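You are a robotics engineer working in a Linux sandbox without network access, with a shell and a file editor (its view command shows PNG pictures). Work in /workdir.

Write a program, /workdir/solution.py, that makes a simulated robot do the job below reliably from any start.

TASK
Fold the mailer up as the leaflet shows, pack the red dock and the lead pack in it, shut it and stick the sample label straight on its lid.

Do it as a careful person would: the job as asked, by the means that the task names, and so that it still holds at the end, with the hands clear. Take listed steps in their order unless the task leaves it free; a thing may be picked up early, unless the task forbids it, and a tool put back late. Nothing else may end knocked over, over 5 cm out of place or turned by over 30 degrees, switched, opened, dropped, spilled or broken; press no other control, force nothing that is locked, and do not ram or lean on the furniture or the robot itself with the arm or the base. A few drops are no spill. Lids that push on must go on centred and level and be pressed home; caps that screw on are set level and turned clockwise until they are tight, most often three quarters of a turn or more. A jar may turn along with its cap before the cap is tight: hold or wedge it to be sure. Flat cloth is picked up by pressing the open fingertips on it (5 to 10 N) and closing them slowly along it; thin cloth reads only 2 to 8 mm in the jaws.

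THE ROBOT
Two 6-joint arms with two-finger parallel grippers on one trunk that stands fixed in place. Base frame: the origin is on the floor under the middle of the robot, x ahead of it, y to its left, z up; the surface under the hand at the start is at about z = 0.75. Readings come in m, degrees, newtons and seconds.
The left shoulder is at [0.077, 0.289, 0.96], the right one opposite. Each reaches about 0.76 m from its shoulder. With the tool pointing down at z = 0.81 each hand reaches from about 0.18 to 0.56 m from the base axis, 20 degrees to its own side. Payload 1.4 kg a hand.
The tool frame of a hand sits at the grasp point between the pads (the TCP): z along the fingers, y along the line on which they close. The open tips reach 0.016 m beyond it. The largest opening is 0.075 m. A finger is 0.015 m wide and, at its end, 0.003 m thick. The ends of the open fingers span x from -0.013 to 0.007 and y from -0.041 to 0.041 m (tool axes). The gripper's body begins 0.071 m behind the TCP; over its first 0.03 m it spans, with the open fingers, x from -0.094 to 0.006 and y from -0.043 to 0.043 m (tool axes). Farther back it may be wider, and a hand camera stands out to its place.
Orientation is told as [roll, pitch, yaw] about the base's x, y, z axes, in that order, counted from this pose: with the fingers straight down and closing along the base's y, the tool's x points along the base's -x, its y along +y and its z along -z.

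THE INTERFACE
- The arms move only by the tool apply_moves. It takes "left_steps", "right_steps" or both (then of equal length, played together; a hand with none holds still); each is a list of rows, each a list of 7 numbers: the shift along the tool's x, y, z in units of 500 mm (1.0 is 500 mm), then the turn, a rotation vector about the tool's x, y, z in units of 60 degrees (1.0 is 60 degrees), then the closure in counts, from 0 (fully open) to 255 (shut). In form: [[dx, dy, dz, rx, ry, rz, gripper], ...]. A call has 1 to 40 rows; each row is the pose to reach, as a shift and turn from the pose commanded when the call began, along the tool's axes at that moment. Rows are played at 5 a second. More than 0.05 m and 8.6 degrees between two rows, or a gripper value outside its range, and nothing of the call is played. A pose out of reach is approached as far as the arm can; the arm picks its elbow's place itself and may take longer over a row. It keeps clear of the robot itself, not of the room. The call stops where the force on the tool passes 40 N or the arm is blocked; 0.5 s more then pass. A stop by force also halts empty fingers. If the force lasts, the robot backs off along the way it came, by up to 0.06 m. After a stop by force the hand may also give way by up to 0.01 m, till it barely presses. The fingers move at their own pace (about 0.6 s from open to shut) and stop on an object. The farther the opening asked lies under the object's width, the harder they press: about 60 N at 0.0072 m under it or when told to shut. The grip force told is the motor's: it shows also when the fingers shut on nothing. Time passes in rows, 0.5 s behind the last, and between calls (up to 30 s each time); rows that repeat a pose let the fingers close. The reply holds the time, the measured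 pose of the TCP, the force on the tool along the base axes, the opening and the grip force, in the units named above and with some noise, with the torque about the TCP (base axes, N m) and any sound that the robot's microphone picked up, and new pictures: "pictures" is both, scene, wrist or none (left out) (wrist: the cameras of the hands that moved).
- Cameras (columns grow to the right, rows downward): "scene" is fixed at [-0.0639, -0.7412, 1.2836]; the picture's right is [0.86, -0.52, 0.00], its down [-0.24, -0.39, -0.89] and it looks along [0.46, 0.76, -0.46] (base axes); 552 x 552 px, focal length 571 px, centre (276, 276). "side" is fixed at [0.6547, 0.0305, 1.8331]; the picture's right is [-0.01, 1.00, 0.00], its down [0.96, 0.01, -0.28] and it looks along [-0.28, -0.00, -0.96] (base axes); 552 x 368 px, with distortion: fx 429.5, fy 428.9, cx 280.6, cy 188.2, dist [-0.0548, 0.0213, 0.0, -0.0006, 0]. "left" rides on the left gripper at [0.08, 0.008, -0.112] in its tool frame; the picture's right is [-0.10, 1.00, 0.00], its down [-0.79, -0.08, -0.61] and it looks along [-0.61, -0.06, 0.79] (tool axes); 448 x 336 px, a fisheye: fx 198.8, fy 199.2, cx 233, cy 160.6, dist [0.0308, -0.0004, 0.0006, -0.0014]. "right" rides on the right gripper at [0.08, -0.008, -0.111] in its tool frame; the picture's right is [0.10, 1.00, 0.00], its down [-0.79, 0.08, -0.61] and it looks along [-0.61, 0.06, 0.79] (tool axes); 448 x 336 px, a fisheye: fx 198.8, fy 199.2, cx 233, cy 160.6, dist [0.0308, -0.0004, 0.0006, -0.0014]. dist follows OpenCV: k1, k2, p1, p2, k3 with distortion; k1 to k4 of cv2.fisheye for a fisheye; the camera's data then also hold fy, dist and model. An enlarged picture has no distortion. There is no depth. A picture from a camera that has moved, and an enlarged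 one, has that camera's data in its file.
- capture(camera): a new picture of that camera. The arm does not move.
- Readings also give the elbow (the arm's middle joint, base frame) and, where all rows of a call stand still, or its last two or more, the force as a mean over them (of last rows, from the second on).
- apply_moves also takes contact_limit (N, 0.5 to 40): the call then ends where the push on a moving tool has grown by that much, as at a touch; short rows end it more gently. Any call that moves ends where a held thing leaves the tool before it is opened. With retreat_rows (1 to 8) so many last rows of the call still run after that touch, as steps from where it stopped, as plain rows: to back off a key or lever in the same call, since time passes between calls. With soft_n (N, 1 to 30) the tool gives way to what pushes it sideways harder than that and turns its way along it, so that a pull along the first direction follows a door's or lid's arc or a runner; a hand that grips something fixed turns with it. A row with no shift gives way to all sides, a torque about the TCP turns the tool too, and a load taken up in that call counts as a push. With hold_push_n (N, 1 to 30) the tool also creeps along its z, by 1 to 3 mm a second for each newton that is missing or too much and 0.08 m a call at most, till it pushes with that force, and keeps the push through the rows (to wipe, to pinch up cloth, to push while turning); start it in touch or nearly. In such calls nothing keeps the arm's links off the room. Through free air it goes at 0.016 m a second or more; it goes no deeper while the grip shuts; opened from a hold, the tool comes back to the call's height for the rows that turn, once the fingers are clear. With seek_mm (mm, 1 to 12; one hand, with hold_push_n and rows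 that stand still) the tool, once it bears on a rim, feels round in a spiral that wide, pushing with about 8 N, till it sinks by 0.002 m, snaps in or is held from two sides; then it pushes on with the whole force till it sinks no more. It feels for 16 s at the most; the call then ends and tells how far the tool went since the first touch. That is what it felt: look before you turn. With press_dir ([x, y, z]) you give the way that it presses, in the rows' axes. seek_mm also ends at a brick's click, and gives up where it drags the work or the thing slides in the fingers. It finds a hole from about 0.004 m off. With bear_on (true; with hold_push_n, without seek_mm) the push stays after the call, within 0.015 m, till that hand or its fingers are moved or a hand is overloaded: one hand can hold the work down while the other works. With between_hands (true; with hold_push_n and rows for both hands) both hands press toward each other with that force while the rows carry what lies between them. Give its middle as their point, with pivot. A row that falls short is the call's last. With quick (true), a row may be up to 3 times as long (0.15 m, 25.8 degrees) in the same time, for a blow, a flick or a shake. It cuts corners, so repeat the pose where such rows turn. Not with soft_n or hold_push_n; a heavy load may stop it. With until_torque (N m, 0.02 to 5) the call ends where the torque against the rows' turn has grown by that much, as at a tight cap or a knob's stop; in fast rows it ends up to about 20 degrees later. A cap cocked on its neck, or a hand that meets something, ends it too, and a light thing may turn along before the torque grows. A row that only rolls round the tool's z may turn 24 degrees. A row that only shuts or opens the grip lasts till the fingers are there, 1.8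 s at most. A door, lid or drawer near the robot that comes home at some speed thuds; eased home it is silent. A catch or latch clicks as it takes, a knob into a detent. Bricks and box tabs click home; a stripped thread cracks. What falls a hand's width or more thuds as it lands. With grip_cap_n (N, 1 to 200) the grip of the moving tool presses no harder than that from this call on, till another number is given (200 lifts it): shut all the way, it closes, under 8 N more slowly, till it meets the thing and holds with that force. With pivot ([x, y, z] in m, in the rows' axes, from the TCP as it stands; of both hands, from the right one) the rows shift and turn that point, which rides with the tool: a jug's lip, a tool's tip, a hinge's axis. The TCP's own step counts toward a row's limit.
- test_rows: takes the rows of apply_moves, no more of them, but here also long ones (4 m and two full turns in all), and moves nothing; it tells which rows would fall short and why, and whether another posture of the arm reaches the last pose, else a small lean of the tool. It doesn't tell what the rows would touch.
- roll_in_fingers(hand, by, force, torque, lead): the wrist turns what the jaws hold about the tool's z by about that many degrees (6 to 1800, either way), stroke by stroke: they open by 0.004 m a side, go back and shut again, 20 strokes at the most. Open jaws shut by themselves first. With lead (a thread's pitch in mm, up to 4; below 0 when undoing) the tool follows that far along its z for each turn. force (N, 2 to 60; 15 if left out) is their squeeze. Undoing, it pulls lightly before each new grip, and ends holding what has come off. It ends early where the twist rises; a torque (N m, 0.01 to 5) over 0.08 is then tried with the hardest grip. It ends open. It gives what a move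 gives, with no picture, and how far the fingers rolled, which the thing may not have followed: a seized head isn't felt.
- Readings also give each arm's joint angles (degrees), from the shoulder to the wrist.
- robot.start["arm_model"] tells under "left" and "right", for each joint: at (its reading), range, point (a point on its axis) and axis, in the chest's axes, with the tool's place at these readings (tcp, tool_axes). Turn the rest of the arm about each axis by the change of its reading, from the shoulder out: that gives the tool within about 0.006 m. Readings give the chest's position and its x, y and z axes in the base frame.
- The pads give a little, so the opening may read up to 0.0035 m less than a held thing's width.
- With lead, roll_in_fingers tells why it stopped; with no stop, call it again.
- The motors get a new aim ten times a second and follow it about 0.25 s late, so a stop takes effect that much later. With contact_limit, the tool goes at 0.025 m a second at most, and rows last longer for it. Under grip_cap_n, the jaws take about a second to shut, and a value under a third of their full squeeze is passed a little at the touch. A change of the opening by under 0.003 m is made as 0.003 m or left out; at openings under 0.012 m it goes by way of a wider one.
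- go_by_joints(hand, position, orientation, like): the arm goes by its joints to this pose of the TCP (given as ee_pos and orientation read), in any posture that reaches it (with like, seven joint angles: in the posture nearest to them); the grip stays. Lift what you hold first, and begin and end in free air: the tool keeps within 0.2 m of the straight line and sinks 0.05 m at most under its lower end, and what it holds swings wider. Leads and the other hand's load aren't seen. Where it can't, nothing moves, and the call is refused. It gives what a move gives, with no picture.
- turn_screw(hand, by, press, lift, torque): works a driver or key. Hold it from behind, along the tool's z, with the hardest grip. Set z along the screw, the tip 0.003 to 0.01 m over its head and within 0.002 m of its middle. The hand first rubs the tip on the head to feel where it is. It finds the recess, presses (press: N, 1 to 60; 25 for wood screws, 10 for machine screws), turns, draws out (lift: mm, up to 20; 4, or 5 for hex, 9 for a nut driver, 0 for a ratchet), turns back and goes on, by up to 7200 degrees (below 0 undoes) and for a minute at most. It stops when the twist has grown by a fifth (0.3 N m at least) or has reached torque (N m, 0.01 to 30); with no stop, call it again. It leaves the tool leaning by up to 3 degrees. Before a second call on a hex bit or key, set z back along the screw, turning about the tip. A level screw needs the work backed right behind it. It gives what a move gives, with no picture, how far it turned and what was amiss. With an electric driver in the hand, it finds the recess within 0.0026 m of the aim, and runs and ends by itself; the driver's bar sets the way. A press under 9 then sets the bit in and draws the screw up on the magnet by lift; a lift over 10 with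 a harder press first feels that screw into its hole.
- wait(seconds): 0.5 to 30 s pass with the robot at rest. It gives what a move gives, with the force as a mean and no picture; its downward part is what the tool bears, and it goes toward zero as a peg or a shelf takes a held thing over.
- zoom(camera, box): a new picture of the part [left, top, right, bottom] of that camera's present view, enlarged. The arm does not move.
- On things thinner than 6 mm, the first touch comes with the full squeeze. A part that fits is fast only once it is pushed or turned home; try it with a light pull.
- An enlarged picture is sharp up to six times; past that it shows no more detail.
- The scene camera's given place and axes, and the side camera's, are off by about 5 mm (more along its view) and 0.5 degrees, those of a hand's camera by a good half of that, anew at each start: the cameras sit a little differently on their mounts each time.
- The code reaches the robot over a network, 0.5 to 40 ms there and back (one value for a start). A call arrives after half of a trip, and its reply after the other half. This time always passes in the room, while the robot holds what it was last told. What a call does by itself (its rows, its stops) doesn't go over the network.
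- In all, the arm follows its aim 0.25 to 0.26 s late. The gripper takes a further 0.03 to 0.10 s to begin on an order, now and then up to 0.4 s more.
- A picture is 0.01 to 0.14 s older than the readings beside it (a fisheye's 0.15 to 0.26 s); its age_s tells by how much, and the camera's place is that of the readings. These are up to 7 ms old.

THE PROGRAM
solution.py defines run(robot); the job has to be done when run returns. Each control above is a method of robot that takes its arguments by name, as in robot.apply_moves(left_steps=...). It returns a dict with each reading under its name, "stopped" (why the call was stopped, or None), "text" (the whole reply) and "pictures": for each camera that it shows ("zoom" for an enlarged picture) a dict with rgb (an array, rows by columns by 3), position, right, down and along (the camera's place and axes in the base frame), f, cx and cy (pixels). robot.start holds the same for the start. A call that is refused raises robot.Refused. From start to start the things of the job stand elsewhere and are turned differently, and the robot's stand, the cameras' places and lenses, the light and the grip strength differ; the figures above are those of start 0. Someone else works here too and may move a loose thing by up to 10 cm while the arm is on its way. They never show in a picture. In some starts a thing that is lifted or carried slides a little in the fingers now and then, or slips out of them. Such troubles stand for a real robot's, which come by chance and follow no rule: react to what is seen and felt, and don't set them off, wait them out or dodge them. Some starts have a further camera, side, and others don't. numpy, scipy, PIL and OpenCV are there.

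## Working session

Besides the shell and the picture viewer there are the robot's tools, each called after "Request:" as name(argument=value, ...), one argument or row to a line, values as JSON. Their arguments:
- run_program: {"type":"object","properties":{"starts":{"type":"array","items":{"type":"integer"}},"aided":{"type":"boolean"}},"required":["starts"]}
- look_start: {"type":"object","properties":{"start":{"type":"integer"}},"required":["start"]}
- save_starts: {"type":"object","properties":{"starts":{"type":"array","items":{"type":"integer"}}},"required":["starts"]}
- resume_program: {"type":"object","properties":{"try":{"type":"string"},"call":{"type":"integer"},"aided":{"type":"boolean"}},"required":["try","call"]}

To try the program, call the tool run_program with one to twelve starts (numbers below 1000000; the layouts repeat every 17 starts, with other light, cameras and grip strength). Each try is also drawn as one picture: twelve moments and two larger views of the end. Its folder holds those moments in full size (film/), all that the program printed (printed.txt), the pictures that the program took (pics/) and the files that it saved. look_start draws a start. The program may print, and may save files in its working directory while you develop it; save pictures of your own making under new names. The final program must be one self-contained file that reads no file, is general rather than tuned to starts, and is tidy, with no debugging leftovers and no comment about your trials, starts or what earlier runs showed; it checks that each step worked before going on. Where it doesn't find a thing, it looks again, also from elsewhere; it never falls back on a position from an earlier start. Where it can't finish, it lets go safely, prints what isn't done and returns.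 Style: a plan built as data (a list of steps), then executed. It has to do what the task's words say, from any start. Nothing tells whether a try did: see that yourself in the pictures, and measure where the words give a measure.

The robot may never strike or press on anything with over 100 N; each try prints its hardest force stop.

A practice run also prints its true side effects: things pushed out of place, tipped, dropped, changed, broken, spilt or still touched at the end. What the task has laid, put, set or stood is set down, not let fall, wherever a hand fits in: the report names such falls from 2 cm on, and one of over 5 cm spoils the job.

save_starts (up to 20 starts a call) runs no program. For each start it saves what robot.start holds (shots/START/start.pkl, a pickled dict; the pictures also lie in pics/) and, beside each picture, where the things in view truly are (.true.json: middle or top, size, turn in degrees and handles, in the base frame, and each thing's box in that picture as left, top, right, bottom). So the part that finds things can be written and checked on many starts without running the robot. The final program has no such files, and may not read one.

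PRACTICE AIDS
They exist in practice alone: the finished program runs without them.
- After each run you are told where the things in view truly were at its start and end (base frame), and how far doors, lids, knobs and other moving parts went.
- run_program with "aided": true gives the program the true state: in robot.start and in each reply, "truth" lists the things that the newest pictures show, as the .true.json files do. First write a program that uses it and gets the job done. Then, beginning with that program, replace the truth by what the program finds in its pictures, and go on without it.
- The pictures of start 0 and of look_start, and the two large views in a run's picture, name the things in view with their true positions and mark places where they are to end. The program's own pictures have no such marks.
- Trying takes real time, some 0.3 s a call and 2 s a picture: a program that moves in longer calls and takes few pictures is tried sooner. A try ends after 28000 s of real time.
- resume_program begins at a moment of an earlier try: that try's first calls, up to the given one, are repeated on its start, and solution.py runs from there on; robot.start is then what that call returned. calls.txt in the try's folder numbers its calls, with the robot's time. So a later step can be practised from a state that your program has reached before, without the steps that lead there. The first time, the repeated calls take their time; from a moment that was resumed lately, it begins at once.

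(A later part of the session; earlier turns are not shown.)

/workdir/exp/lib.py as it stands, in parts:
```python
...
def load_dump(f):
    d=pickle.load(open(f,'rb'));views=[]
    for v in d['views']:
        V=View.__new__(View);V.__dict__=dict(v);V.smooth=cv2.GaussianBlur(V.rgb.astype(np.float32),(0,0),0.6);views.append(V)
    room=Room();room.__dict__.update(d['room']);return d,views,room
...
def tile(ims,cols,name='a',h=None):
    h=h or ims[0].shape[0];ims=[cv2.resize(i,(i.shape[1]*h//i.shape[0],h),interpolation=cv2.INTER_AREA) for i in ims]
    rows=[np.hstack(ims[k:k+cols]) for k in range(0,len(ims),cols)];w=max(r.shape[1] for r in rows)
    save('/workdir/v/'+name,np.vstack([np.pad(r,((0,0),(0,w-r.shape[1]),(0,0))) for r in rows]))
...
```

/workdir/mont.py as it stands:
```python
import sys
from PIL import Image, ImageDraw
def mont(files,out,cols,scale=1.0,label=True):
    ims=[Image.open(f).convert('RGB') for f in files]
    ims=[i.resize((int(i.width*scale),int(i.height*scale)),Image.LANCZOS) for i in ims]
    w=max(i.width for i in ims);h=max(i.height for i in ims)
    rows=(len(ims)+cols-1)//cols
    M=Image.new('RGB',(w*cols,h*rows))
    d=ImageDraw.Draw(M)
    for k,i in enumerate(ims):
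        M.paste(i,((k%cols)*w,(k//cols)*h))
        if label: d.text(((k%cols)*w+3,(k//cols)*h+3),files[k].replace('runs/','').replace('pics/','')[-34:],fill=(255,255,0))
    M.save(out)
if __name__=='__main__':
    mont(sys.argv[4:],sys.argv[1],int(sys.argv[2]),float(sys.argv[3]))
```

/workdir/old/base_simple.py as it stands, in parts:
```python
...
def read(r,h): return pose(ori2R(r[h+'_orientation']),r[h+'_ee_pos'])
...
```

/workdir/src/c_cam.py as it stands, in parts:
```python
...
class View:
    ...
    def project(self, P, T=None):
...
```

View /workdir/runs/116_start170/film.png

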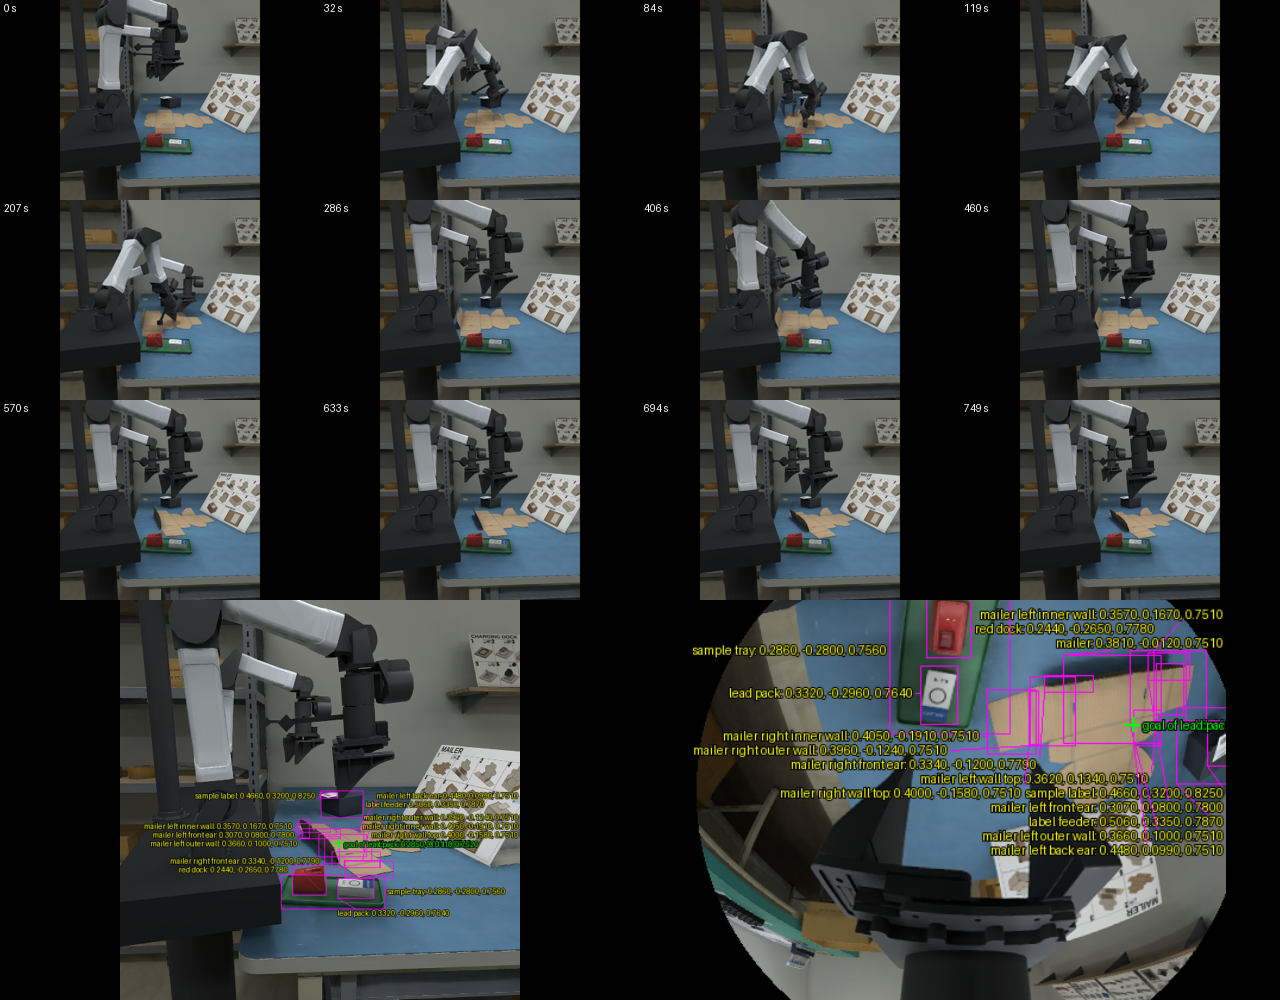

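```bash
cd /workdir; ls runs/116_start170; ls runs/116_start170/pics | wc -l; cut -c1-150 runs/116_start170/calls.txt | sed -n 1,12p; grep -n "log(" solution.py; cat pic.py; cat exp/dev.py
```

```text
calls.txt
film
film.png
pics
printed.txt
solution.py
436
1 1.7 s apply_moves
2 1.7 s capture
3 1.7 s capture
4 5.0 s apply_moves
5 5.0 s capture
6 7.7 s apply_moves
7 7.7 s capture
8 7.8 s zoom
9 10.3 s apply_moves
10 10.3 s capture
11 13.3 s apply_moves
12 13.3 s capture
982:        shades = np.stack([np.log(rgb.sum(-1) + 40), 4 * warm], -1)
"""pic.py RUN cols scale calls... : montage of the pictures taken at these calls"""
import sys,glob,os
run=sorted(glob.glob('/workdir/runs/'+sys.argv[1]+'*'))[-1]
calls=[int(l.split()[0]) for l in open(run+'/calls.txt') if l.split()[0].isdigit() and l.split()[3] in('capture','zoom')]
fs=sorted(glob.glob(run+'/pics/*.png'),key=lambda f:int(f.split('/')[-1].split('_')[0]))
m=dict(zip(calls[::-1],fs[::-1]));want=[]
for a in sys.argv[4:]:
    lo,hi=(a.split('-')*2)[:2];want+=[c for c in calls if int(lo)<=c<=int(hi) and c in m]
print(want);os.system('rm -f v/a.png; python3 mont.py v/a.png %s %s %s'%(sys.argv[2],sys.argv[3],' '.join(m[c] for c in want)))
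import pickle, os
np.set_printoptions(precision=3, suppress=True, linewidth=170)
def wrap(degrees, period=360): return (degrees + period / 2) % period - period / 2
def save(name,img): cv2.imwrite(name+'.png',np.ascontiguousarray(img[...,::-1]))
def fzoom(rig,cn,p,rad,name=None):
    V=rig.fixed[cn]
    u,v=V.project(p);k=V.f[0]*rad/np.linalg.norm(p-V.T[:3,3]);a=V.size[0]/V.size[1]
    r=rig.call('zoom',camera=cn,box=[int(max(0,u-k*a)),int(max(0,v-k)),int(min(V.size[0],u+k*a)),int(min(V.size[1],v+k))])
    if name: save(name,r['pictures']['zoom']['rgb'])
    return r
SHORT={'front wall':'front','back wall':'back','lid':'lid','tuck flap':'tuck'}
for _s in SIDE:
    SHORT.update({_s+' front ear':'front ear '+_s,_s+' back ear':'back ear '+_s,_s+' lid wing':'wing '+_s,_s+' outer wall':'outer '+_s,_s+' wall top':'top '+_s,_s+' inner wall':'inner '+_s})
def tfolds(r):
    return {SHORT.get(t['name'][7:],t['name']):t['now'] for t in r.get('truth',[]) if 'now' in t and t['name'].startswith('mailer')}
def tM(r):
    for t in r.get('truth',[]):
        if t['name']=='mailer': return t['centre'],t['yaw']+90,t['tilt']
def abbr(k): return ''.join(w[0] for w in k.split()).upper() if ' ' in k else k
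def tstr(r): return ' '.join('%s=%.0f'%(abbr(k),v) for k,v in sorted(tfolds(r).items()) if abs(v)>0.7)+' M=%s'%(tM(r),)
SEEN={};LASTM=[None];FRESH=[{}]
class Counted:
    def __init__(s,robot,n=0): s.robot=robot;s.n=n;s.last='';s.start=robot.start;s.Refused=robot.Refused
    def __getattr__(s,k):
        f=getattr(s.robot,k)
        def g(**kw):
            s.n+=1;s.last=k;r=f(**kw);SEEN.update(tfolds(r));FRESH[0]={**({} if k=='apply_moves' else FRESH[0]),**tfolds(r)};LASTM[0]=true_M(r) if true_M(r) is not None else LASTM[0]
            return r
        return g
def slim(room):
    if room.bench is None: return room.__dict__
    if not os.path.exists('bench.pkl'): pickle.dump((room.bench,room.open),open('bench.pkl','wb'))
    return dict(room.__dict__,bench='file',open='file')
def state_of(rig,extra={}):
    rest={k:v for k,v in rig.__dict__.items() if k not in('robot','reply','arms','left','right','room','fixed')}
    fixed={k:{n:x for n,x in v.__dict__.items() if n not in('rgb','smooth')} for k,v in getattr(rig,'fixed',{}).items()}
    return pickle.dumps((rig.robot.n,{h:dict(a.__dict__,load=a.load and (a.load[0],tuple(a.load[1]) if a.load[0]=='label' else a.load[1])) for h,a in rig.arms.items()},fixed,extra,slim(rig.room),rest))
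AUTO={};_call=Rig.call
def _logged(rig,name,**kw):
    r=_call(rig,name,**kw)
    if 'left_ee_pos' in r: AUTO[rig.robot.n]=state_of(rig)
    return r
Rig.call=_logged
def checkpoint(rig,name,**extra):
    rig.flush()
    if rig.robot.last not in('apply_moves','wait'): rig.wait(0.5)
    open('ck_%s.pkl'%name,'wb').write(state_of(rig,extra))
    log('CK',name,'call',rig.robot.n)
def load_state(path):
    if '@' in path: d,n=path.split('@');return pickle.loads(pickle.load(open('/workdir/runs/%s/auto.pkl'%d,'rb'))[int(n)])
    return pickle.load(open('/workdir/runs/'+path,'rb'))
def restore(robot,path):
    if ',' in path: path=min(path.split(','),key=lambda p:sum(norm(a['told'][:3,3]-robot.start[h+'_ee_pos']) for h,a in load_state(p)[1].items()))
    n,arms,fixed,extra,room,rest=load_state(path)
    if isinstance(room['bench'],str): room['bench'],room['open']=pickle.load(open('/workdir/runs/%s/bench.pkl'%re.split('[@/]',path)[0],'rb'))
    rig=Rig(Counted(robot,n));rig.room.__dict__.update(room);rig.__dict__.update(rest)
    rig.room.packed=set(rig.room.packed);rig.room.placed=rig.room.placed if isinstance(rig.room.placed,set) else set()
    for h in arms: rig.arms[h].__dict__.update(arms[h])
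    for a in rig.arms.values():
        if a.load and a.load[0]=='label': a.load=('label',Grasp(*(*a.load[1],0)[:3]))
    if rig.room.open is None and rig.room.bench is not None:
        r=rig.room;grid = BENCH_CORNER + BENCH_CELL * np.stack(np.meshgrid(np.arange(120), np.arange(200), [0], indexing='ij'), -1)[:, :, 0]
        r.open=depth_within((r.bench>0)|(np.max([r.free_bench(t*grid) for t in np.linspace(.3,1,15)],0)<.012))
        w=np.zeros(r.bench.shape,np.uint8);cv2.fillConvexPoly(w, cv2.convexHull(np.argwhere((r.bench>0).T)), 1)
        r.middle=min(grid[depth_within(w) > 0.08, :2], key=lambda spot: norm(spot - [0.375, 0]))
    if 'unseen' in room and 'keep_off' not in room: rig.room.keep_off['unseen']=room['unseen']
    if os.path.exists(f:='/workdir/runs/%s/leaflet.pkl'%path.split('@')[0]): rig.room.keep_off['leaflet']=pickle.load(open(f,'rb'))
    rig.fixed={}
    for k,d in fixed.items(): v=View.__new__(View);v.__dict__=d;rig.fixed[k]=v
    return rig,extra
def true_M(r):
    T={t['name']:t for t in r.get('truth',[])}
    if 'mailer' not in T: return None
    c=T['mailer']['centre'];yaws=[T['mailer']['yaw']+90]
    for n,o in(('front wall',90),('back wall',-90),('left outer wall',0),('right outer wall',180)):
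        if 'mailer '+n in T: a=T['mailer '+n]['axis'];yaws.append(yaws[0]+wrap(np.degrees(np.arctan2(a[1],a[0]))-o-yaws[0]))
    return flat_pose(c[0],c[1],np.mean(yaws))
def true_look(rig,expect={}):
    """aided stand-in for the cameras"""
    rig.flush();r=rig.reply if SEEN else rig.call('capture',camera='scene')
    if not r.get('truth'): rig.room.folds.update(expect);return
    f=SEEN;M=LASTM[0]
    rig.room.folds.update({**{k:0 for k in PANELS if k!="floor"},**rig.room.folds,**f})
    if M is not None:
        if not hasattr(rig,'tfix'): rig.tfix=inv(M)@rig.room.M;rig.tworld=rig.room.M@inv(M)
        rig.room.M=rig.tworld@M
    log('== @%d t%.0f'%(rig.robot.n,rig.reply['t']),' '.join('%s=%.0f'%(abbr(k),v) for k,v in sorted(rig.room.folds.items()) if abs(v)>1.5),'M',(rig.room.M[:2,3]*1e3).round(),round(float(yaw_of(rig.room.M)),1))
def hand_pose(p,fingers,camera):
    z=unit(fingers);x=unit(np.asarray(camera,float)-z*(z@np.asarray(camera,float)))
    return pose(np.array([x,np.cross(z,x),z]).T,mm(*p))
def at(T,p): return pose(T[:3,:3],mm(*p))
def rel(M,a): return ((inv(M)@a.pose)[:3,3]*1e3).round(1)
WATCH=[]
def layout(i):
    import json,glob
    return {t['name']:t for f in glob.glob('/workdir/shots/%d/pics/*.true.json'%i) for t in json.load(open(f))['things']}
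def true_things(rig):
    if "feeder" in rig.room.things: return
    """dev: obstacles of a start from the saved truth"""
    L=[layout(i) for i in range(17)]
    T=min(L,key=lambda T:norm(rig.room.M[:2,3]-T['mailer']['centre'][:2])+0.002*abs(yaw_of(rig.room.M)-T['mailer']['yaw']-90) if 'mailer' in T else 9)
    for n,m in(('red dock','dock'),('lead pack','pack'),('sample tray','tray'),('sample label','label')):
        if n in T: t=T[n];rig.room.things[m]=block(getattr(rig,'tworld',np.eye(4))@flat_pose(*t['centre'][:2],t['yaw']),*t['size'][:2],0,t['foot_top_z'][1]-TABLE_Z)
    t=T['sample label'];y=wrap(t['yaw']+90-yaw_of(rig.room.M),180)+yaw_of(rig.room.M)
    rig.room.things['feeder']=block(getattr(rig,'tworld',np.eye(4))@flat_pose(*t['centre'][:2],y)@shift(mm(40,0,0)),0.115,0.105,0,0.075)
def home(rig):
    for a in rig.arms.values():
        if gap(a.goal,home_pose(a))[0]>0.01: rig.travel(a,home_pose(a))
def ang(rig,*names): f=SEEN;return '/'.join('%.0f'%f.get(n,-99) for n in names)
def why(st,room,others=None):
    """dev: tightness per key and kind"""
    arm=st.arm;log('why',arm.hand,st.x.round(1))
    for n,(k,T,push) in enumerate(zip(st.keys,st.poses(st.x[None]),st.pushes)):
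        q=ik(arm.hand,T);b=arm_balls(arm.hand,q,k['opening']);led=q-arm.offset+give(arm.hand,q,push)
        tc=st.touching if st.meets<=n<len(st.keys)-1 else ();c=room.crowding(b,k['folds'],tc,st.reach)[0];w=''
        if c>0.4:
            bb=np.repeat(b,len(RADII),0);bb[~np.eye(len(RADII),dtype=bool)]=[0.4,0,2];cc=room.crowding(bb,k['folds'],tc,st.reach);j=cc.argmax();w='ball%d@%s'%(j,(apply(inv(room.M),b[0,j])*1e3).round())
        s=max(strain(q-arm.offset)[0],strain(led)[0]);o=others.crowding(b)[0] if others else 0
        if max(c,s,o)>0.4: log('  key',n,'room %.1f %s strain %.1f %s other %.1f'%(c,w,s,np.degrees(q[0]).round() if s>0.4 else '',o))
def log(*a):
    with open('log.txt','a') as f: print(*a,file=f)
def _one_thread():
    import ctypes
    cv2.setNumThreads(1)
        for f in('scipy_openblas_set_num_threads64_','scipy_openblas_set_num_threads','openblas_set_num_threads64_','openblas_set_num_threads'):
            if hasattr(ctypes.CDLL(l),f): getattr(ctypes.CDLL(l),f)(1)
_one_thread()
def run(robot):
    import traceback
    try: main(robot)
    except Exception: log(''.join(l for l in traceback.format_exc().splitlines(True) if not l.strip().startswith(('~','^')))[-500:])
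    pickle.dump(AUTO,open('auto.pkl','wb'))
STEP=['']
def dump(rig,name,clues,**more):
    pickle.dump(dict(views=[dict(c.view.__dict__,smooth=None) for c in clues],balls=np.concatenate([arm_balls(a.hand,ik(a.hand,a.pose),a.width) for a in rig.arms.values()]),room=rig.room.__dict__,seen=dict(SEEN),fresh=set(FRESH[0]),trueM=LASTM[0],step=STEP[0],**more),open('%s_%03d.pkl'%(name,rig.robot.n),'wb'))
def report(rig,sure=0,n=0):
    rig.wait(0.5);F=rig.room.folds;assert rig.reply['t']<TMAX[0]
    log('== @%d t%.0f q%.2f/%d'%(rig.robot.n,rig.reply['t'],sure,n),' '.join('%s=%.0f'%(abbr(k),v)+('(%.0f%s)'%(SEEN[k],'' if k in FRESH[0] else '?') if abs(SEEN.get(k,v)-v)>2.5 else '') for k,v in sorted(F.items()) if abs(v)>1.5 or abs(SEEN.get(k,0))>2.5),'M',*(rig.room.M[:2,3]*1e3).round().astype(int),round(float(yaw_of(rig.room.M))))
FILM=[];FILMED=[''];TMAX=[1e9]
def snap(rig,name=None):
    for cam in FILM*any(w in STEP[0] for w in FILMED):
        if cam in rig.fixed: fzoom(rig,cam,apply(rig.room.M,mm(40,0,70)),0.16,'f%03d_%s'%(rig.robot.n,cam))
        elif cam in SIDE: save('f%03d_%s'%(rig.robot.n,cam),rig.call('capture',camera=cam)['pictures'][cam]['rgb'])
```

```bash
cd /workdir && ls -la --time-style=full-iso runs/116_start170/solution.py runs/116_start170/film.png runs/116_start171/film.png runs/116_start170/pics/ | sed -n 1,10p; awk '{printf "%s:%s%s ", $1, int($2), substr($4,1,1)}' runs/116_start170/calls.txt | cut -c1-2600; ls runs/116_start170/pics | sed -n 1,12p
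```

```text
-rw-r--r-- 1 agent agent 1031195 1970-01-01 00:00:00.000000000 +0000 runs/116_start170/film.png
-rw-r--r-- 1 agent agent  140860 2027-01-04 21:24:20.919643983 +0000 runs/116_start170/solution.py
-rw-r--r-- 1 agent agent 1054384 1970-01-01 00:00:00.000000000 +0000 runs/116_start171/film.png

runs/116_start170/pics/:
total 55212
drwxr-xr-x 2 agent agent  20480 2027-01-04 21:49:55.349046488 +0000 .
drwxr-xr-x 4 agent agent   4096 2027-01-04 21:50:31.966796856 +0000 ..
-rw-r--r-- 1 agent agent    273 1970-01-01 00:00:00.000000000 +0000 000_left.json
-rw-r--r-- 1 agent agent 199575 1970-01-01 00:00:00.000000000 +0000 000_left.png
1:1a 2:1c 3:1c 4:5a 5:5c 6:7a 7:7c 8:7z 9:10a 10:10c 11:13a 12:13c 13:16a 14:16c 15:19a 16:19c 17:23a 18:23c 19:26a 20:26c 21:26z 22:28a 23:28c 24:28z 25:32a 26:32c 27:32z 28:35a 29:35c 30:35z 31:37a 32:37c 33:37z 34:40a 35:40c 36:40c 37:43a 38:43c 39:43c 40:43c 41:43c 42:46a 43:46c 44:46c 45:46c 46:46c 47:58a 48:58c 49:58a 50:59a 51:60a 52:62a 53:64a 54:65a 55:67a 56:67a 57:70a 58:74a 59:74c 60:74c 61:74z 62:84a 63:84c 64:84a 65:86a 66:88a 67:89a 68:91a 69:92a 70:93a 71:94a 72:95a 73:96a 74:97a 75:99a 76:105a 77:105c 78:105c 79:105z 80:112a 81:112c 82:112a 83:114a 84:115a 85:116a 86:117a 87:119a 88:134w 89:137a 90:142a 91:142c 92:142c 93:142z 94:158a 95:158c 96:159a 97:160a 98:160a 99:163a 100:165a 101:171a 102:171c 103:171c 104:171z 105:174a 106:174c 107:174c 108:174c 109:174c 110:177a 111:177c 112:177c 113:177c 114:177c 115:195a 116:195c 117:195a 118:196a 119:198a 120:199a 121:201a 122:202a 123:203a 124:204a 125:206a 126:211a 127:211c 128:211c 129:212z 130:219a 131:219c 132:219a 133:221a 134:223a 135:224a 136:226a 137:227a 138:228a 139:229a 140:230a 141:231a 142:233a 143:238a 144:238c 145:238c 146:238z 147:247a 148:247c 149:248a 150:248a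 151:250a 152:251a 153:253a 154:254a 155:256a 156:256a 157:258a 158:261a 159:265a 160:265c 161:265c 162:265z 163:282a 164:282c 165:282c 166:282z 167:285a 168:285c 169:285c 170:285c 171:286c 172:288a 173:288c 174:288c 175:288c 176:288c 177:301a 178:301c 179:301a 180:303a 181:304a 182:305a 183:307a 184:307a 185:308a 186:324w 187:327a 188:334a 189:334c 190:334c 191:334z 192:342a 193:342c 194:343a 195:344a 196:345a 197:347a 198:348a 199:350a 200:351a 201:352a 202:355a 203:359a 204:359c 205:359c 206:359z 207:374a 208:374c 209:374c 210:374z 211:379a 212:379c 213:379c 214:379c 215:379c 216:382a 217:382c 218:382c 219:382c 220:382c 221:398a 222:398c 223:398c 224:398z 225:405a 226:405c 227:405c 228:406z 229:409a 230:409c 231:409c 232:409c 233:409c 234:412a 235:412c 236:412c 237:412c 238:412c 239:428a 240:428c 241:428c 242:428z 243:433a 244:433c 245:433c 246:433c 247:433c 248:435a 249:435c 250:435c 251:435c 252:435c 253:453a 254:453c 255:453c 256:453z 257:457a 258:457c 259:457c 260:457c 261:457c 262:460a 263:460c 264:460c 265:460c 266:460c 267:472a 268:472c 269:472c 270:472z 271:482a 272:482c 273:482c 274:482z 275:490a 276:490c 277:490c 278:490z 279:497a 280:497c 281:497c 282:497z 283:504a 284:504c 285:504c 286:505z 287:514a 288:514c 289:514a 290:516a 291:518a 292:519a 293:520a 294:521a 295:521a 296:537w 297:540a 298:548a 299:548c 300:548c 301:548z 302:557a 303:557c 304:558a 305:561a 306:562a 307:567a 308:567c 309:567c 310:567z 3
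000_left.json
000_left.png
000_right.json
000_right.png
000_scene.json
000_scene.png
000_side.json
000_side.png
002_scene.json
002_scene.png
003_side.json
003_side.png
```

```bash
cd /workdir && cat src/g_track.py
```

```text
# ---------------------------------------------------------------- following the mailer
NAMES = list(PANELS)
PARENTS = [None if parent is None else NAMES.index(parent) for parent, *_ in PANELS.values()]


def carried_by():
    """[a, b] tells whether panel b moves along when panel a is folded."""
    carried = np.eye(len(NAMES), dtype=bool)
    for k, parent in enumerate(PARENTS[1:], 1):
        carried[:, k] |= carried[:, parent]
    return carried


def edge_table():
    """Samples of all edges: their panel, the fold that they are the crease of (else 0), and point, direction and normal."""
    rows = []
    for k, (_, _, _, outline) in enumerate(PANELS.values()):
        for sample in edge_samples(outline, 0.007):
            creases = [j for j, (_, at, axis, other) in enumerate(PANELS.values()) if j and k in (j, PARENTS[j])
                       and norm(np.cross(sample[0] - at, axis)) < 0.0003 and (other @ axis).min() < sample[0] @ axis < (other @ axis).max()]
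            if k not in creases:
                rows.append((k, sum(creases), sample))
    return [np.array(column) for column in zip(*rows)]


CARRIED = carried_by()
EDGE_PANEL, EDGE_CREASE, EDGES = edge_table()


def ramp(x, low, high):
    return np.clip((x - low) / (high - low), 0, 1)


class Clues:
    """What a picture shows of card, bench and edges, and what stands in its way."""

    def __init__(self, view, balls, things, slack=(0.003, 0.7)):
        self.view, self.slack, rgb = view, slack, view.smooth
        warm = warmth(rgb)
        shades = np.stack([np.log(rgb.sum(-1) + 40), 4 * warm], -1)
        gx, gy = (cv2.Sobel(shades, -1, *order, scale=1 / 8) for order in ((1, 0), (0, 1)))
        tensor = cv2.GaussianBlur(np.stack([(gx * gx - gy * gy).sum(-1), (2 * gx * gy).sum(-1)], -1), (0, 0), 0.8)
        card = ramp(warm, 0.04, 0.09) * ramp(rgb[..., 1] / (rgb[..., 0] + 1), 0.5, 0.6) * (rgb[..., 0] > rgb[..., 1])
        clear = view.inside(np.stack(np.meshgrid(*map(np.arange, view.size)), -1), 4).astype(np.uint8)
        rings = np.array([[np.cos(a), np.sin(a)] for a in np.linspace(0, 2 * np.pi, 12, endpoint=False)])
        for centre, radius in zip(balls, np.resize(RADII, len(balls))):
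            ray = centre - view.T[:3, 3]
            if norm(ray) > radius + 0.03 and unit(ray) @ view.T[:3, 2] > 0.2:
                ring = centre + (radius + 0.002) * rings @ pointing(ray, view.T[:3, 0])[:, :2].T
                cv2.fillConvexPoly(clear, np.clip(view.project(ring), -9999, 9999).astype(np.int32), 0)
        self.shades, self.things = shades, list(things)
        self.maps = np.dstack([card, is_bench(rgb), clear, tensor]).astype(np.float32)

    def at(self, uv):
        """Card, bench, not hidden, and the two parts of the edges' direction."""
        u, v = np.moveaxis(np.clip(np.round(uv), 0, self.view.size - 1).astype(int), -1, 0)
        return np.moveaxis(self.maps[v, u], -1, 0)

    def in_sight(self, P, poses):
        """Whether points, in batches with their panels' poses, are not hidden by the mailer or other things."""
        eye, seen = self.view.T[:3, 3], np.ones(P.shape[:-1], bool)
        rays = (P - eye).astype(np.float32).swapaxes(-1, -2)
        for planes in [PANEL_SLABS[k] @ inv(poses[..., k, :, :]) for k in range(len(NAMES))] + self.things:
            rate = planes[..., :3].astype(np.float32) @ rays + np.float32(1e-9)
            t = -(planes @ np.r_[eye, 1])[..., None].astype(np.float32) / rate
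            enter, leave = np.where(rate < 0, t, 0).max(-2), np.where(rate > 0, t, 1).min(-2)
            seen &= (enter > leave) | ((1 - enter) * norm(P - eye) < 0.003)
        return seen

    def across(self, P, along, out):
        """Pixels of edge points, and the picture's directions across those edges, outward."""
        uv = self.view.project(P)
        normal = unit((self.view.project(P + 0.001 * along) - uv)[..., ::-1] * [-1, 1] + 1e-9)
        return uv, normal * np.where(((self.view.project(P + 0.001 * out) - uv) * normal).sum(-1) < 0, -1, 1)[..., None]

    def support(self, edges, poses):
        """For each edge sample: above 0 where the picture shows it, below where it does not, 0 where it is hidden."""
        uv, normal = self.across(*edges)
        _, _, clear, a, b = self.at(uv)
        strength = np.sqrt(np.maximum(a * (normal[..., 0] ** 2 - normal[..., 1] ** 2) + 2 * b * normal.prod(-1), 0))
        card, bench, *_ = self.at(self.view.project(edges[0] - 0.005 * edges[2]))
        shown = np.maximum(card, self.at(uv - 2 * normal)[0]) * ramp(strength, 0.012, 0.06) * (1.6 - 0.6 * self.at(uv + 3 * normal)[0])
        return (shown - 0.45 - bench) * clear * self.in_sight(edges[0], poses)

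    def match(self, edges, poses, reach):
        """The edge samples that are seen within reach: their index, how far off (pixels), and how that changes as they move."""
        uv, normal = self.across(*edges)
        index = np.nonzero(self.at(uv)[2] * self.in_sight(edges[0], poses))[0]
        uv, normal, P, s = uv[index], normal[index], edges[0][index], np.arange(-reach - 3, reach + 3.1, 0.5)
        line = uv[:, None] + normal[:, None] * s[:, None]
        shades = np.stack([map_coordinates(self.shades[..., k], line.T[::-1], order=1, mode='nearest').T for k in range(2)], -1)
        card, _, clear, *_ = self.at(line)
        strength = norm(shades[:, 7:-5] - shades[:, 5:-7])
        peak = (strength > np.roll(strength, 1, 1)) & (strength >= np.roll(strength, -1, 1)) & (abs(s[6:-6]) < reach)
        merit = peak * np.sqrt(ramp(strength, 0.025, 0.5)) * card[:, :-12] * (2 - card[:, 12:]) * clear[:, 12:] * np.exp(-(s[6:-6] / reach) ** 2)
        good = np.nonzero(merit.max(1, initial=0) > 0.1)[0]
        k, P, normal = merit[good].argmax(1), P[good], normal[good]
        a, b, c = (strength[good, k + j] for j in (-1, 0, 1))
        slope = np.stack([((self.view.project(P + 1e-4 * e) - uv[good]) * normal).sum(1) / 1e-4 for e in np.eye(3)], 1)
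        rim = CARD / 2 * abs((slope * np.cross(edges[1], edges[2])[index[good]]).sum(1)) * (1 - card[good, k + 12])
        self.expected = len(index)
        return index[good], s[k + 6] + 0.25 * (a - c) / (a - 2 * b + c - 1e-9) - rim, slope


def all_poses(M, folds):
    return np.stack(np.broadcast_arrays(*panel_poses(M, folds).values()), -3)


def placed_edges(poses, chosen):
    """Points, directions and normals of the chosen edge samples."""
    T = poses[..., EDGE_PANEL[chosen], :, :]
    P, along, out = (turned(T[..., :3, :3], EDGES[chosen, k]) for k in range(3))
    return P + T[..., :3, 3], along, out


def slide_to_fit(clues, M, folds, spread):
    """The mailer's rough place: where the pictures show card on it and bench round it."""
    poses = all_poses(M, folds)
    P, _, out = placed_edges(poses, slice(None, None, 2))
    sets = []
    for points, sign in ((np.r_[P - 0.004 * out, P - 0.02 * out], 1), (np.r_[P + 0.004 * out, P + 0.02 * out], -1)):
        for c in clues:
            eye = c.view.T[:3, 3]
            sets.append((c, sign, apply(inv(M), points if sign > 0 else points[c.in_sight(eye + 3 * (points - eye), poses)])))

    def placed(X):
        return M @ flat_pose(0.01 * X[..., 0], 0.01 * X[..., 1], 3 * X[..., 2], 0)

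    def cost(X):
        total = 0.2 * np.sqrt(1 + (X ** 2).sum(1))
        for c, sign, points in sets:
            card, bench, clear, *_ = c.at(c.view.project(apply(placed(X), points[None])))
            total += (clear * (0.3 * (1 - card) + 0.7 * bench if sign > 0 else card) - 0.3 * clear).sum(1)
        return total
    x = search(cost, 3, count=40, rounds=5, spread=spread)[1]
    return placed(search(cost, 3, x, count=30, rounds=4, spread=0.2 * spread)[1])


def fit_edges(clues, M, folds, free, unsure=(), reaches=(7, 5, 3, 2), anchor=0.02):
    """Fits the mailer's place, the free folds and each camera to the edges seen, leaving out the unsure panels.

    Gives the place, the folds, and the share of the edges in sight that were met."""
    folds, turning = dict(folds), [NAMES.index(name) for name in free]
    chosen = np.nonzero(~CARRIED[[NAMES.index(name) for name in unsure]].any(0)[EDGE_PANEL])[0]
    spread = np.concatenate([[anchor, anchor, 10 * anchor], np.full(len(free), 0.1)] + [np.repeat([c.slack[0], np.radians(c.slack[1])], 3) for c in clues])
    total, first = np.zeros(len(spread)), 3 + len(free)
    for reach in reaches:
        poses, rows, misses = all_poses(M, folds), [], []
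        edges = placed_edges(poses, chosen)
        for n, c in enumerate(clues):
            index, miss, slope = c.match(edges, poses, reach)
            P, J = edges[0][index], np.zeros((len(index), len(spread)))
            J[:, :2], J[:, 2] = slope[:, :2], np.cross(P - M[:3, 3], slope)[:, 2]
            for column, k in enumerate(turning, 3):
                _, at, axis, _ = PANELS[NAMES[k]]
                J[:, column] = CARRIED[k, EDGE_PANEL[chosen[index]]] * (np.cross(P - apply(poses[k], at), slope) @ poses[k, :3, :3] @ axis)
            J[:, first + 6 * n:first + 6 * n + 6] = -np.c_[slope, np.cross(P - c.view.T[:3, 3], slope)]
            rows.append(J * spread)
            misses.append(miss)
        J, miss, x = np.concatenate(rows), np.concatenate(misses), np.zeros(len(spread))
        for scale in (0.6, 0.35, 0.25):
            weight = 1 / (1 + ((miss - J @ x) / (scale * reach)) ** 2)
            x = np.linalg.solve(J.T @ (J * weight[:, None]) + np.eye(len(x)), J.T @ (weight * miss) - total)
        total, met, x = total + x, (abs(miss - J @ x) < 1).sum(), x * spread
        M = shift([*x[:2], 0]) @ M @ pose(rv(x[2] * EZ), np.zeros(3))
        folds.update({name: folds[name] + np.degrees(a) for name, a in zip(free, x[3:])})
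        for c, y in zip(clues, x[first:].reshape(-1, 6)):
            c.view.T = pose(rv(y[3:]) @ c.view.T[:3, :3], c.view.T[:3, 3] + y[:3])
    return M, folds, met / max(sum(c.expected for c in clues), 40)


def search_folds(clues, M, folds, name, free, worked):
    """The likeliest angles of a panel and of all that hang on it, and how well the pictures support them."""
    k, expected = NAMES.index(name), folds.get(name, 0.0)
    rigid = CARRIED[k] & ~CARRIED[[NAMES.index(other) for other in worked if other != name and CARRIED[k, NAMES.index(other)]]].any(0)
    chosen = np.nonzero(rigid[EDGE_PANEL])[0]
    bent = np.array([90] + [abs(folds[other]) for other in NAMES[1:]])
    angles, own = np.array([expected]), np.zeros(1)
    if name in free:
        most = {'lid': expected + 55, 'inner': 182 - folds.get(PANELS[name][0], 0)}.get(name.split()[0], 130)
        low, high = (-75, most) if name in worked else (expected - 30, expected + 30)
        angles = np.r_[expected, np.arange(max(low, 0) if PARENTS[k] == 0 else low, high, 1.5)]
        poses = all_poses(M, {**folds, name: angles})
        edges = placed_edges(poses, chosen)
        support = sum(c.support(edges, poses) for c in clues) * np.interp(bent[EDGE_CREASE[chosen]], [0, 40], [0.4, 1])
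        doubt = np.minimum(abs(angles - expected) / (40 if name in worked else 4), 5) + 100 * (edges[0][..., 2].min(1) < TABLE_Z - 0.012)
        own, whole = support[:, EDGE_PANEL[chosen] == k].sum(1) - doubt, support.sum(1) - doubt
        tries = [whole.argmax()]
        for j in np.argsort(-np.maximum(own, whole)):
            if len(tries) < (3 if name in worked and CARRIED[k].sum() > 1 else 1) and abs(angles[tries] - angles[j]).min() > 5:
                tries.append(j)
        angles, own = angles[tries], own[tries]
    results = []
    for angle, score in zip(angles, own):
        found = {**folds, name: angle} if k else folds
        for child in (NAMES[j] for j, parent in enumerate(PARENTS) if parent == k):
            more, found = search_folds(clues, M, found, child, free, worked)
            score += more
        results.append((score, found))
    return max(results, key=lambda result: result[0])


def track(clues, M, folds, free, worked, spread=1.5):
    """The mailer's place and folds, and how sure they are. folds holds what is expected of the panels that were worked on."""
    M = slide_to_fit(clues, M, folds, spread)
    M, _, _ = fit_edges(clues, M, folds, [], worked)
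    _, folds = search_folds(clues, M, folds, 'floor', [name for name in free if not name.startswith('top')], worked)
    return fit_edges(clues, M, folds, free, reaches=(4, 3, 2, 2))


def watch_pose(rig, arm, swing=0.0):
    M = rig.room.M
    return rig.free_pose(arm, pose(rot(EZ, yaw_of(M) / 2 + swing), M[:3, 3]) @ pose(pointing([0.15, -0.45 * arm.s, -1], -EX), mm(-15, 160 * arm.s, 135)))


def box_round(view, point, radius):
    half = view.f[0] * radius / norm(point - view.T[:3, 3]) * view.size / view.size[1]
    corner = np.clip(view.project(point) - half, 0, np.maximum(view.size - 2 * half, 0))
    return [int(v) for v in (*corner, *np.minimum(corner + 2 * half, view.size))]


def fixed_view(rig, camera, point, radius):
    """An enlarged picture of what lies round a point, placed by the camera's corrected pose."""
    whole = rig.fixed[camera]
    view = View(rig.call('zoom', camera=camera, box=box_round(whole, point, radius))['pictures']['zoom'])
    view.T = whole.T @ inv(whole.told) @ view.told
    return view


def clues_of(rig, view, **options):
    balls = np.concatenate([arm_balls(arm.hand, ik(arm.hand, arm.pose), arm.width) for arm in rig.arms.values()])
    return Clues(view, balls, rig.room.things.values(), **options)


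def watch(rig, swing=0.0):
    """Pictures of the mailer from both hands, drawn back, and from the scene camera."""
    for arm in sorted(rig.arms.values(), key=lambda arm: len(arm.queue)):
        with contextlib.suppress(Trouble):
            if not arm.load and (T := watch_pose(rig, arm, swing)) is not None:
                rig.travel(arm, T, OPEN)
            rig.calm(arm)
    with contextlib.suppress(Trouble):
        rig.flush()
    views = [rig.hand_view(arm) for arm in rig.arms.values()]
    return [clues_of(rig, view) for view in views] + [clues_of(rig, fixed_view(rig, 'scene', apply(rig.room.M, mm(50, 0, 40)), 0.24), slack=(0.002, 0.15))]


def readings(room, clues):
    """What the pictures may show of the mailer, with ever less trust in what was expected."""
    locked = [name for name in NAMES if name.split()[-1] in room.clicked and 'wing' not in name or room.clicked and name in ('front', 'back')]
    loose = [name for name in NAMES[1:] if name not in locked]
    worked = [name for name in loose if name in room.worked or 'ear' in name and PANELS[name][0] in room.worked and abs(room.folds[name]) < 45]
    bent = [name for name in loose if name in worked or abs(room.folds[name]) > 2]
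    for spread, free, unsure in ((1.5, bent, worked), (4, loose, bent), (7, loose, loose)):
        yield track(copy.deepcopy(clues), room.M, {**room.folds, **dict.fromkeys(locked, 90.0)}, free, unsure, spread)


def tipped_reading(room, clues):
    """What the pictures show if the box has tipped backward, till its open lid rests on the bench."""
    x, _, z = (placed_edges(all_poses(np.eye(4), room.folds), CARRIED[NAMES.index('lid')][EDGE_PANEL])[0] - PANELS['back'][1]).T
    tipped = copy.copy(room)
    tipped.folds = {**room.folds, 'floor': turn_about(PANELS['back'][1], EY, np.degrees(np.arctan2(z, x).min()))}
    return max(readings(tipped, clues), key=lambda result: result[2])


def rolled_in(folds):
    """The sides that stand upright by themselves, as only a rolled wall does."""
    return [side for side in SIDE if folds['outer ' + side] > 84]


def hidden_folds(folds):
    """What is rolled into a side or shut in by the lid is folded square."""
    names = ['%s %s' % (name, side) for side in rolled_in(folds) for name in ('front ear', 'back ear', 'top', 'inner')]
    return dict.fromkeys(names + ['tuck', 'wing left', 'wing right'] * bool(folds['lid'] > 80), 90.0)


def look(rig):
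    """Sees where the mailer lies and how it is folded; in doubt, with a wider search and from elsewhere."""
    room, results = rig.room, []
    for swing in (0, 20, -20, 0):
        clues = watch(rig, swing)
        dump(rig, 'look', clues)  # DEV
        for result in readings(room, clues):
            results.append(result)
            M, folds, sure = max(results, key=lambda result: result[2])
            if sure > max(0.5 - 0.025 * len(results), 0.33):
                room.M, room.worked = M, {}
                room.folds.update(folds, **hidden_folds(folds))
                report(rig, sure, len(results))  # DEV
                return
        if room.folds['back'] > 45 and (tipped := tipped_reading(room, clues))[2] > max(sure + 0.1, 0.35):
            room.M, room.folds, results = *tipped[:2], []
            log('TIPPED', round(tipped[2], 2))  # DEV
            with contextlib.suppress(Trouble):
                tip_back(rig)
    raise Trouble('the mailer cannot be made out')


def hand_error(rig, arm, least=0.2):
    """The move from where a hand is thought to be to where its camera sees it against the mailer."""
    room, clue = rig.room, clues_of(rig, rig.hand_view(arm), slack=(0.004, 0.8))
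    dump(rig, 'near', [clue], tip=arm.pose)  # DEV
    thought = clue.view.T.copy()
    sure = fit_edges([clue], room.M, room.folds, [], reaches=(12, 8, 5, 3, 2), anchor=1e-5)[2]
    error = clue.view.T @ inv(thought)
    log('   near', round(sure, 2), ((error @ arm.pose - arm.pose)[:3, 3] @ room.M[:3, :3] * 1e3).round(1), np.degrees(log_rot(error[:3, :3])).round(1))  # DEV
    if sure < least:
        raise Trouble('the mailer is not as it was')
    return error
```

```bash
cd /workdir && P=runs/116_start170/pics; rm -f v/a.png; python3 mont.py v/a.png 4 0.9 $P/144_*.png $P/145_*.png $P/146_*.png $P/148_*.png $P/160_*.png $P/161_*.png $P/162_*.png $P/193_*.png
```

```text
Traceback (most recent call last):
  File "/workdir/mont.py", line 15, in <module>
    mont(sys.argv[4:],sys.argv[1],int(sys.argv[2]),float(sys.argv[3]))
    ~~~~^^^^^^^^^^^^^^^^^^^^^^^^^^^^^^^^^^^^^^^^^^^^^^^^^^^^^^^^^^^^^^
  File "/workdir/mont.py", line 4, in mont
    ims=[Image.open(f).convert('RGB') for f in files]
         ~~~~~~~~~~^^^
FileNotFoundError: [Errno 2] No such file or directory: 'runs/116_start170/pics/144_*.png'
```

View /workdir/v/a.png

```text
The path /workdir/v/a.png does not exist. Please provide a valid path.
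```

```bash
cd /workdir && python3 pic.py 116_start170 4 0.9 144-148 160-162 193
```

```text
[144, 145, 146, 148, 160, 161, 162, 193]
```

View /workdir/v/a.png

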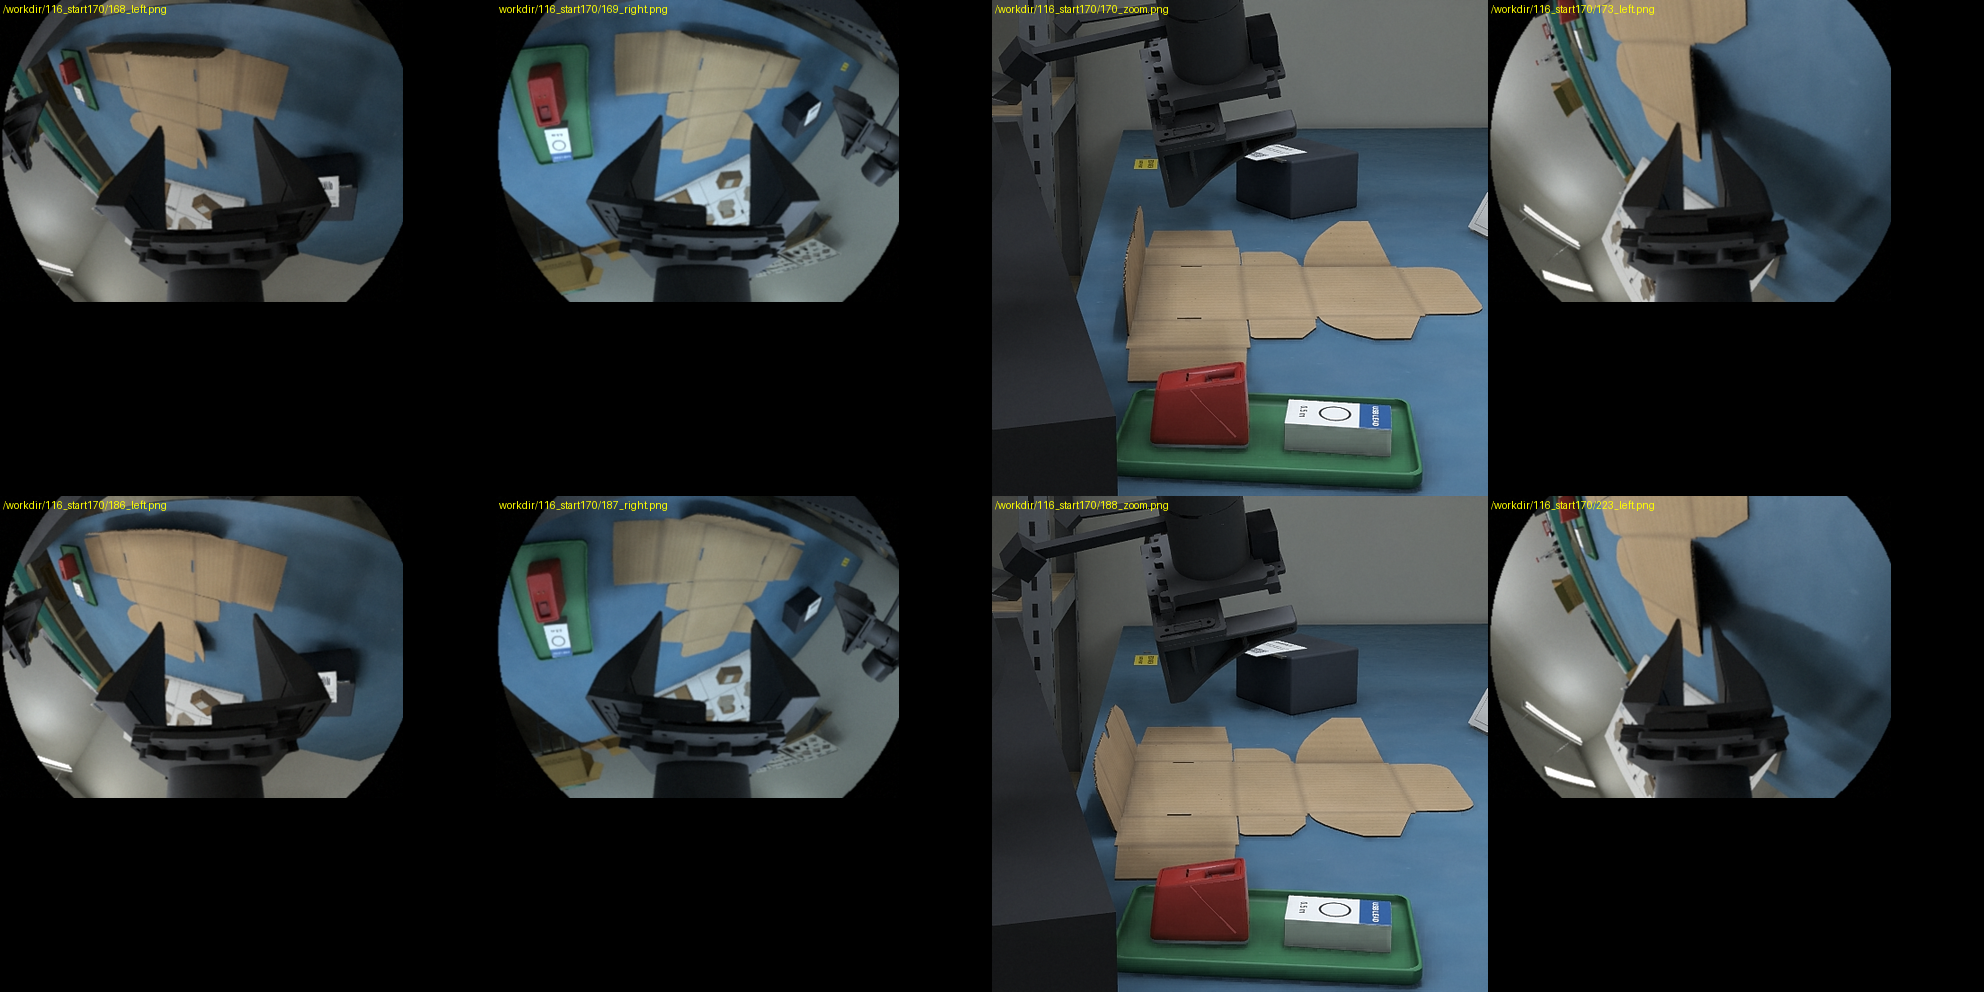

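```bash
cd /workdir && ls runs/114_start135/close_*; tail -25 runs/114_start135/log.txt | cut -c1-200; cat > exp/t_lab16.py <<'E'
exec(open('/workdir/exp/lib.py').read())
import glob
ims=[]
for f in sorted(glob.glob('/workdir/runs/114_start135/close_*.pkl'))[-3:]:
    d,views,room=load_dump(f)
    print(f,[v.T[:3,3].round(2) for v in views])
    ims+=[v.rgb for v in views]
cv2.imwrite('/workdir/v/a.png',tile(ims,4)[...,::-1])
E
grep -n "def tile" -A8 exp/lib.py; grep -n "def load_dump" -A10 exp/lib.py
```

```text
runs/114_start135/close_729.pkl
runs/114_start135/close_748.pkl
runs/114_start135/close_751.pkl
runs/114_start135/close_771.pkl
runs/114_start135/close_784.pkl
runs/114_start135/close_787.pkl
runs/114_start135/close_790.pkl
runs/114_start135/close_793.pkl
runs/114_start135/close_796.pkl
runs/114_start135/close_799.pkl
runs/114_start135/close_802.pkl
runs/114_start135/close_820.pkl
runs/114_start135/close_823.pkl
runs/114_start135/close_826.pkl
runs/114_start135/close_829.pkl
runs/114_start135/close_832.pkl
runs/114_start135/close_835.pkl
runs/114_start135/close_838.pkl
runs/114_start135/close_856.pkl
runs/114_start135/close_859.pkl
runs/114_start135/close_862.pkl
runs/114_start135/close_865.pkl
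runs/114_start135/close_868.pkl
runs/114_start135/close_871.pkl
runs/114_start135/close_874.pkl
== @807 t1380 q0.77/1 back=90 BEL=90 BER=90 front=90 FEL=90 FER=90 IL=90 IR=90 lid=-60 OL=90 OR=90 TL=90 TR=90 tuck=67(64) WL=97 WR=96 M 358 242 -36
## place the mailer for the label
   find label 3.8
   find label 3.8
   find label 3.8
   find label 3.8
   find label 3.8
   find label 3.8
   find label 3.8
   find label 3.8
TROUBLE the label is not to be seen
== @843 t1415 q0.74/1 back=90 BEL=90 BER=90 front=90 FEL=90 FER=90 IL=90 IR=90 lid=-60 OL=90 OR=90 TL=90 TR=90 tuck=67(64) WL=97 WR=96 M 358 241 -36
## place the mailer for the label
   find label 3.8
   find label 3.8
   find label 3.8
   find label 3.8
   find label 3.8
   find label 3.8
   find label 3.8
   find label 3.8
TROUBLE the label is not to be seen
== @879 t1450 q0.72/1 back=90 BEL=90 BER=90 front=90 FEL=90 FER=90 IL=90 IR=90 lid=-60 OL=90 OR=90 TL=90 TR=90 tuck=67(64) WL=97 WR=95 M 358 241 -36
GIVEN UP no try to place the mailer for the label worked
END front=90 FEL=90 IL=88 IR=89 lid=-60 OL=90 OR=90 TL=91 TR=90 WL=96 WR=95 M=([0.365, 0.232, 0.751], -38.0, 0) [('sample label', [0.047, 0.607, 0.825], -32.0)]
20:def tile(ims,cols,name='a',h=None):
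21-    h=h or ims[0].shape[0];ims=[cv2.resize(i,(i.shape[1]*h//i.shape[0],h),interpolation=cv2.INTER_AREA) for i in ims]
22-    rows=[np.hstack(ims[k:k+cols]) for k in range(0,len(ims),cols)];w=max(r.shape[1] for r in rows)
23-    save('/workdir/v/'+name,np.vstack([np.pad(r,((0,0),(0,w-r.shape[1]),(0,0))) for r in rows]))
24-def pic(f):
25-    d=json.load(open(f[:-4]+'.json'));d['rgb']=cv2.imread(f)[...,::-1];return View(d)
26-def cal_clues(run,side=False):
27-    A=pickle.load(open('/workdir/runs/%s/auto.pkl'%run,'rb'));last=min(n for n in A if pickle.loads(A[n])[4]['M'] is not None)
28-    class R: start=shot(3)[0];Refused=Exception
9:def load_dump(f):
10-    d=pickle.load(open(f,'rb'));views=[]
11-    for v in d['views']:
12-        V=View.__new__(View);V.__dict__=dict(v);V.smooth=cv2.GaussianBlur(V.rgb.astype(np.float32),(0,0),0.6);views.append(V)
13-    room=Room();room.__dict__.update(d['room']);return d,views,room
14-def overlay(V,M,folds,col=(0,255,0),k=2,im=None):
15-    im=cv2.resize(V.rgb,None,fx=k,fy=k,interpolation=cv2.INTER_CUBIC) if im is None else im
16-    for n,T in panel_poses(M,folds).items():
17-        o=PANELS[n][3];P=resample(np.r_[o,o[:1]],[6]*len(o));uv=(V.project(apply(T,P))+.5)*k-.5
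18-        cv2.polylines(im,[np.int32(np.clip(uv,-3000,3000)*8)],True,col,1,cv2.LINE_AA,3)
19-    return im
```

```bash
cd /workdir && cat > exp/t_lab16.py <<'E'
exec(open('/workdir/exp/lib.py').read())
import glob
ims=[]
for n in (784,787,802):
    d,views,room=load_dump('/workdir/runs/114_start135/close_%d.pkl'%n)
    print(n,[v.T[:3,3].round(2) for v in views],views[0].project(np.array([.047,.607,.825])))
    ims+=[v.rgb for v in views]
tile(ims,4)
E
python3 exp/t_lab16.py
```

```text
784 [array([0.4 , 0.42, 1.05]), array([0.4 , 0.42, 1.05])] [ 367.525 -185.383]
787 [array([0.26, 0.42, 1.06]), array([0.26, 0.42, 1.06])] [ 364.2   -108.689]
802 [array([0.1 , 0.52, 1.06]), array([0.1 , 0.52, 1.06])] [302.997 -23.28 ]
```

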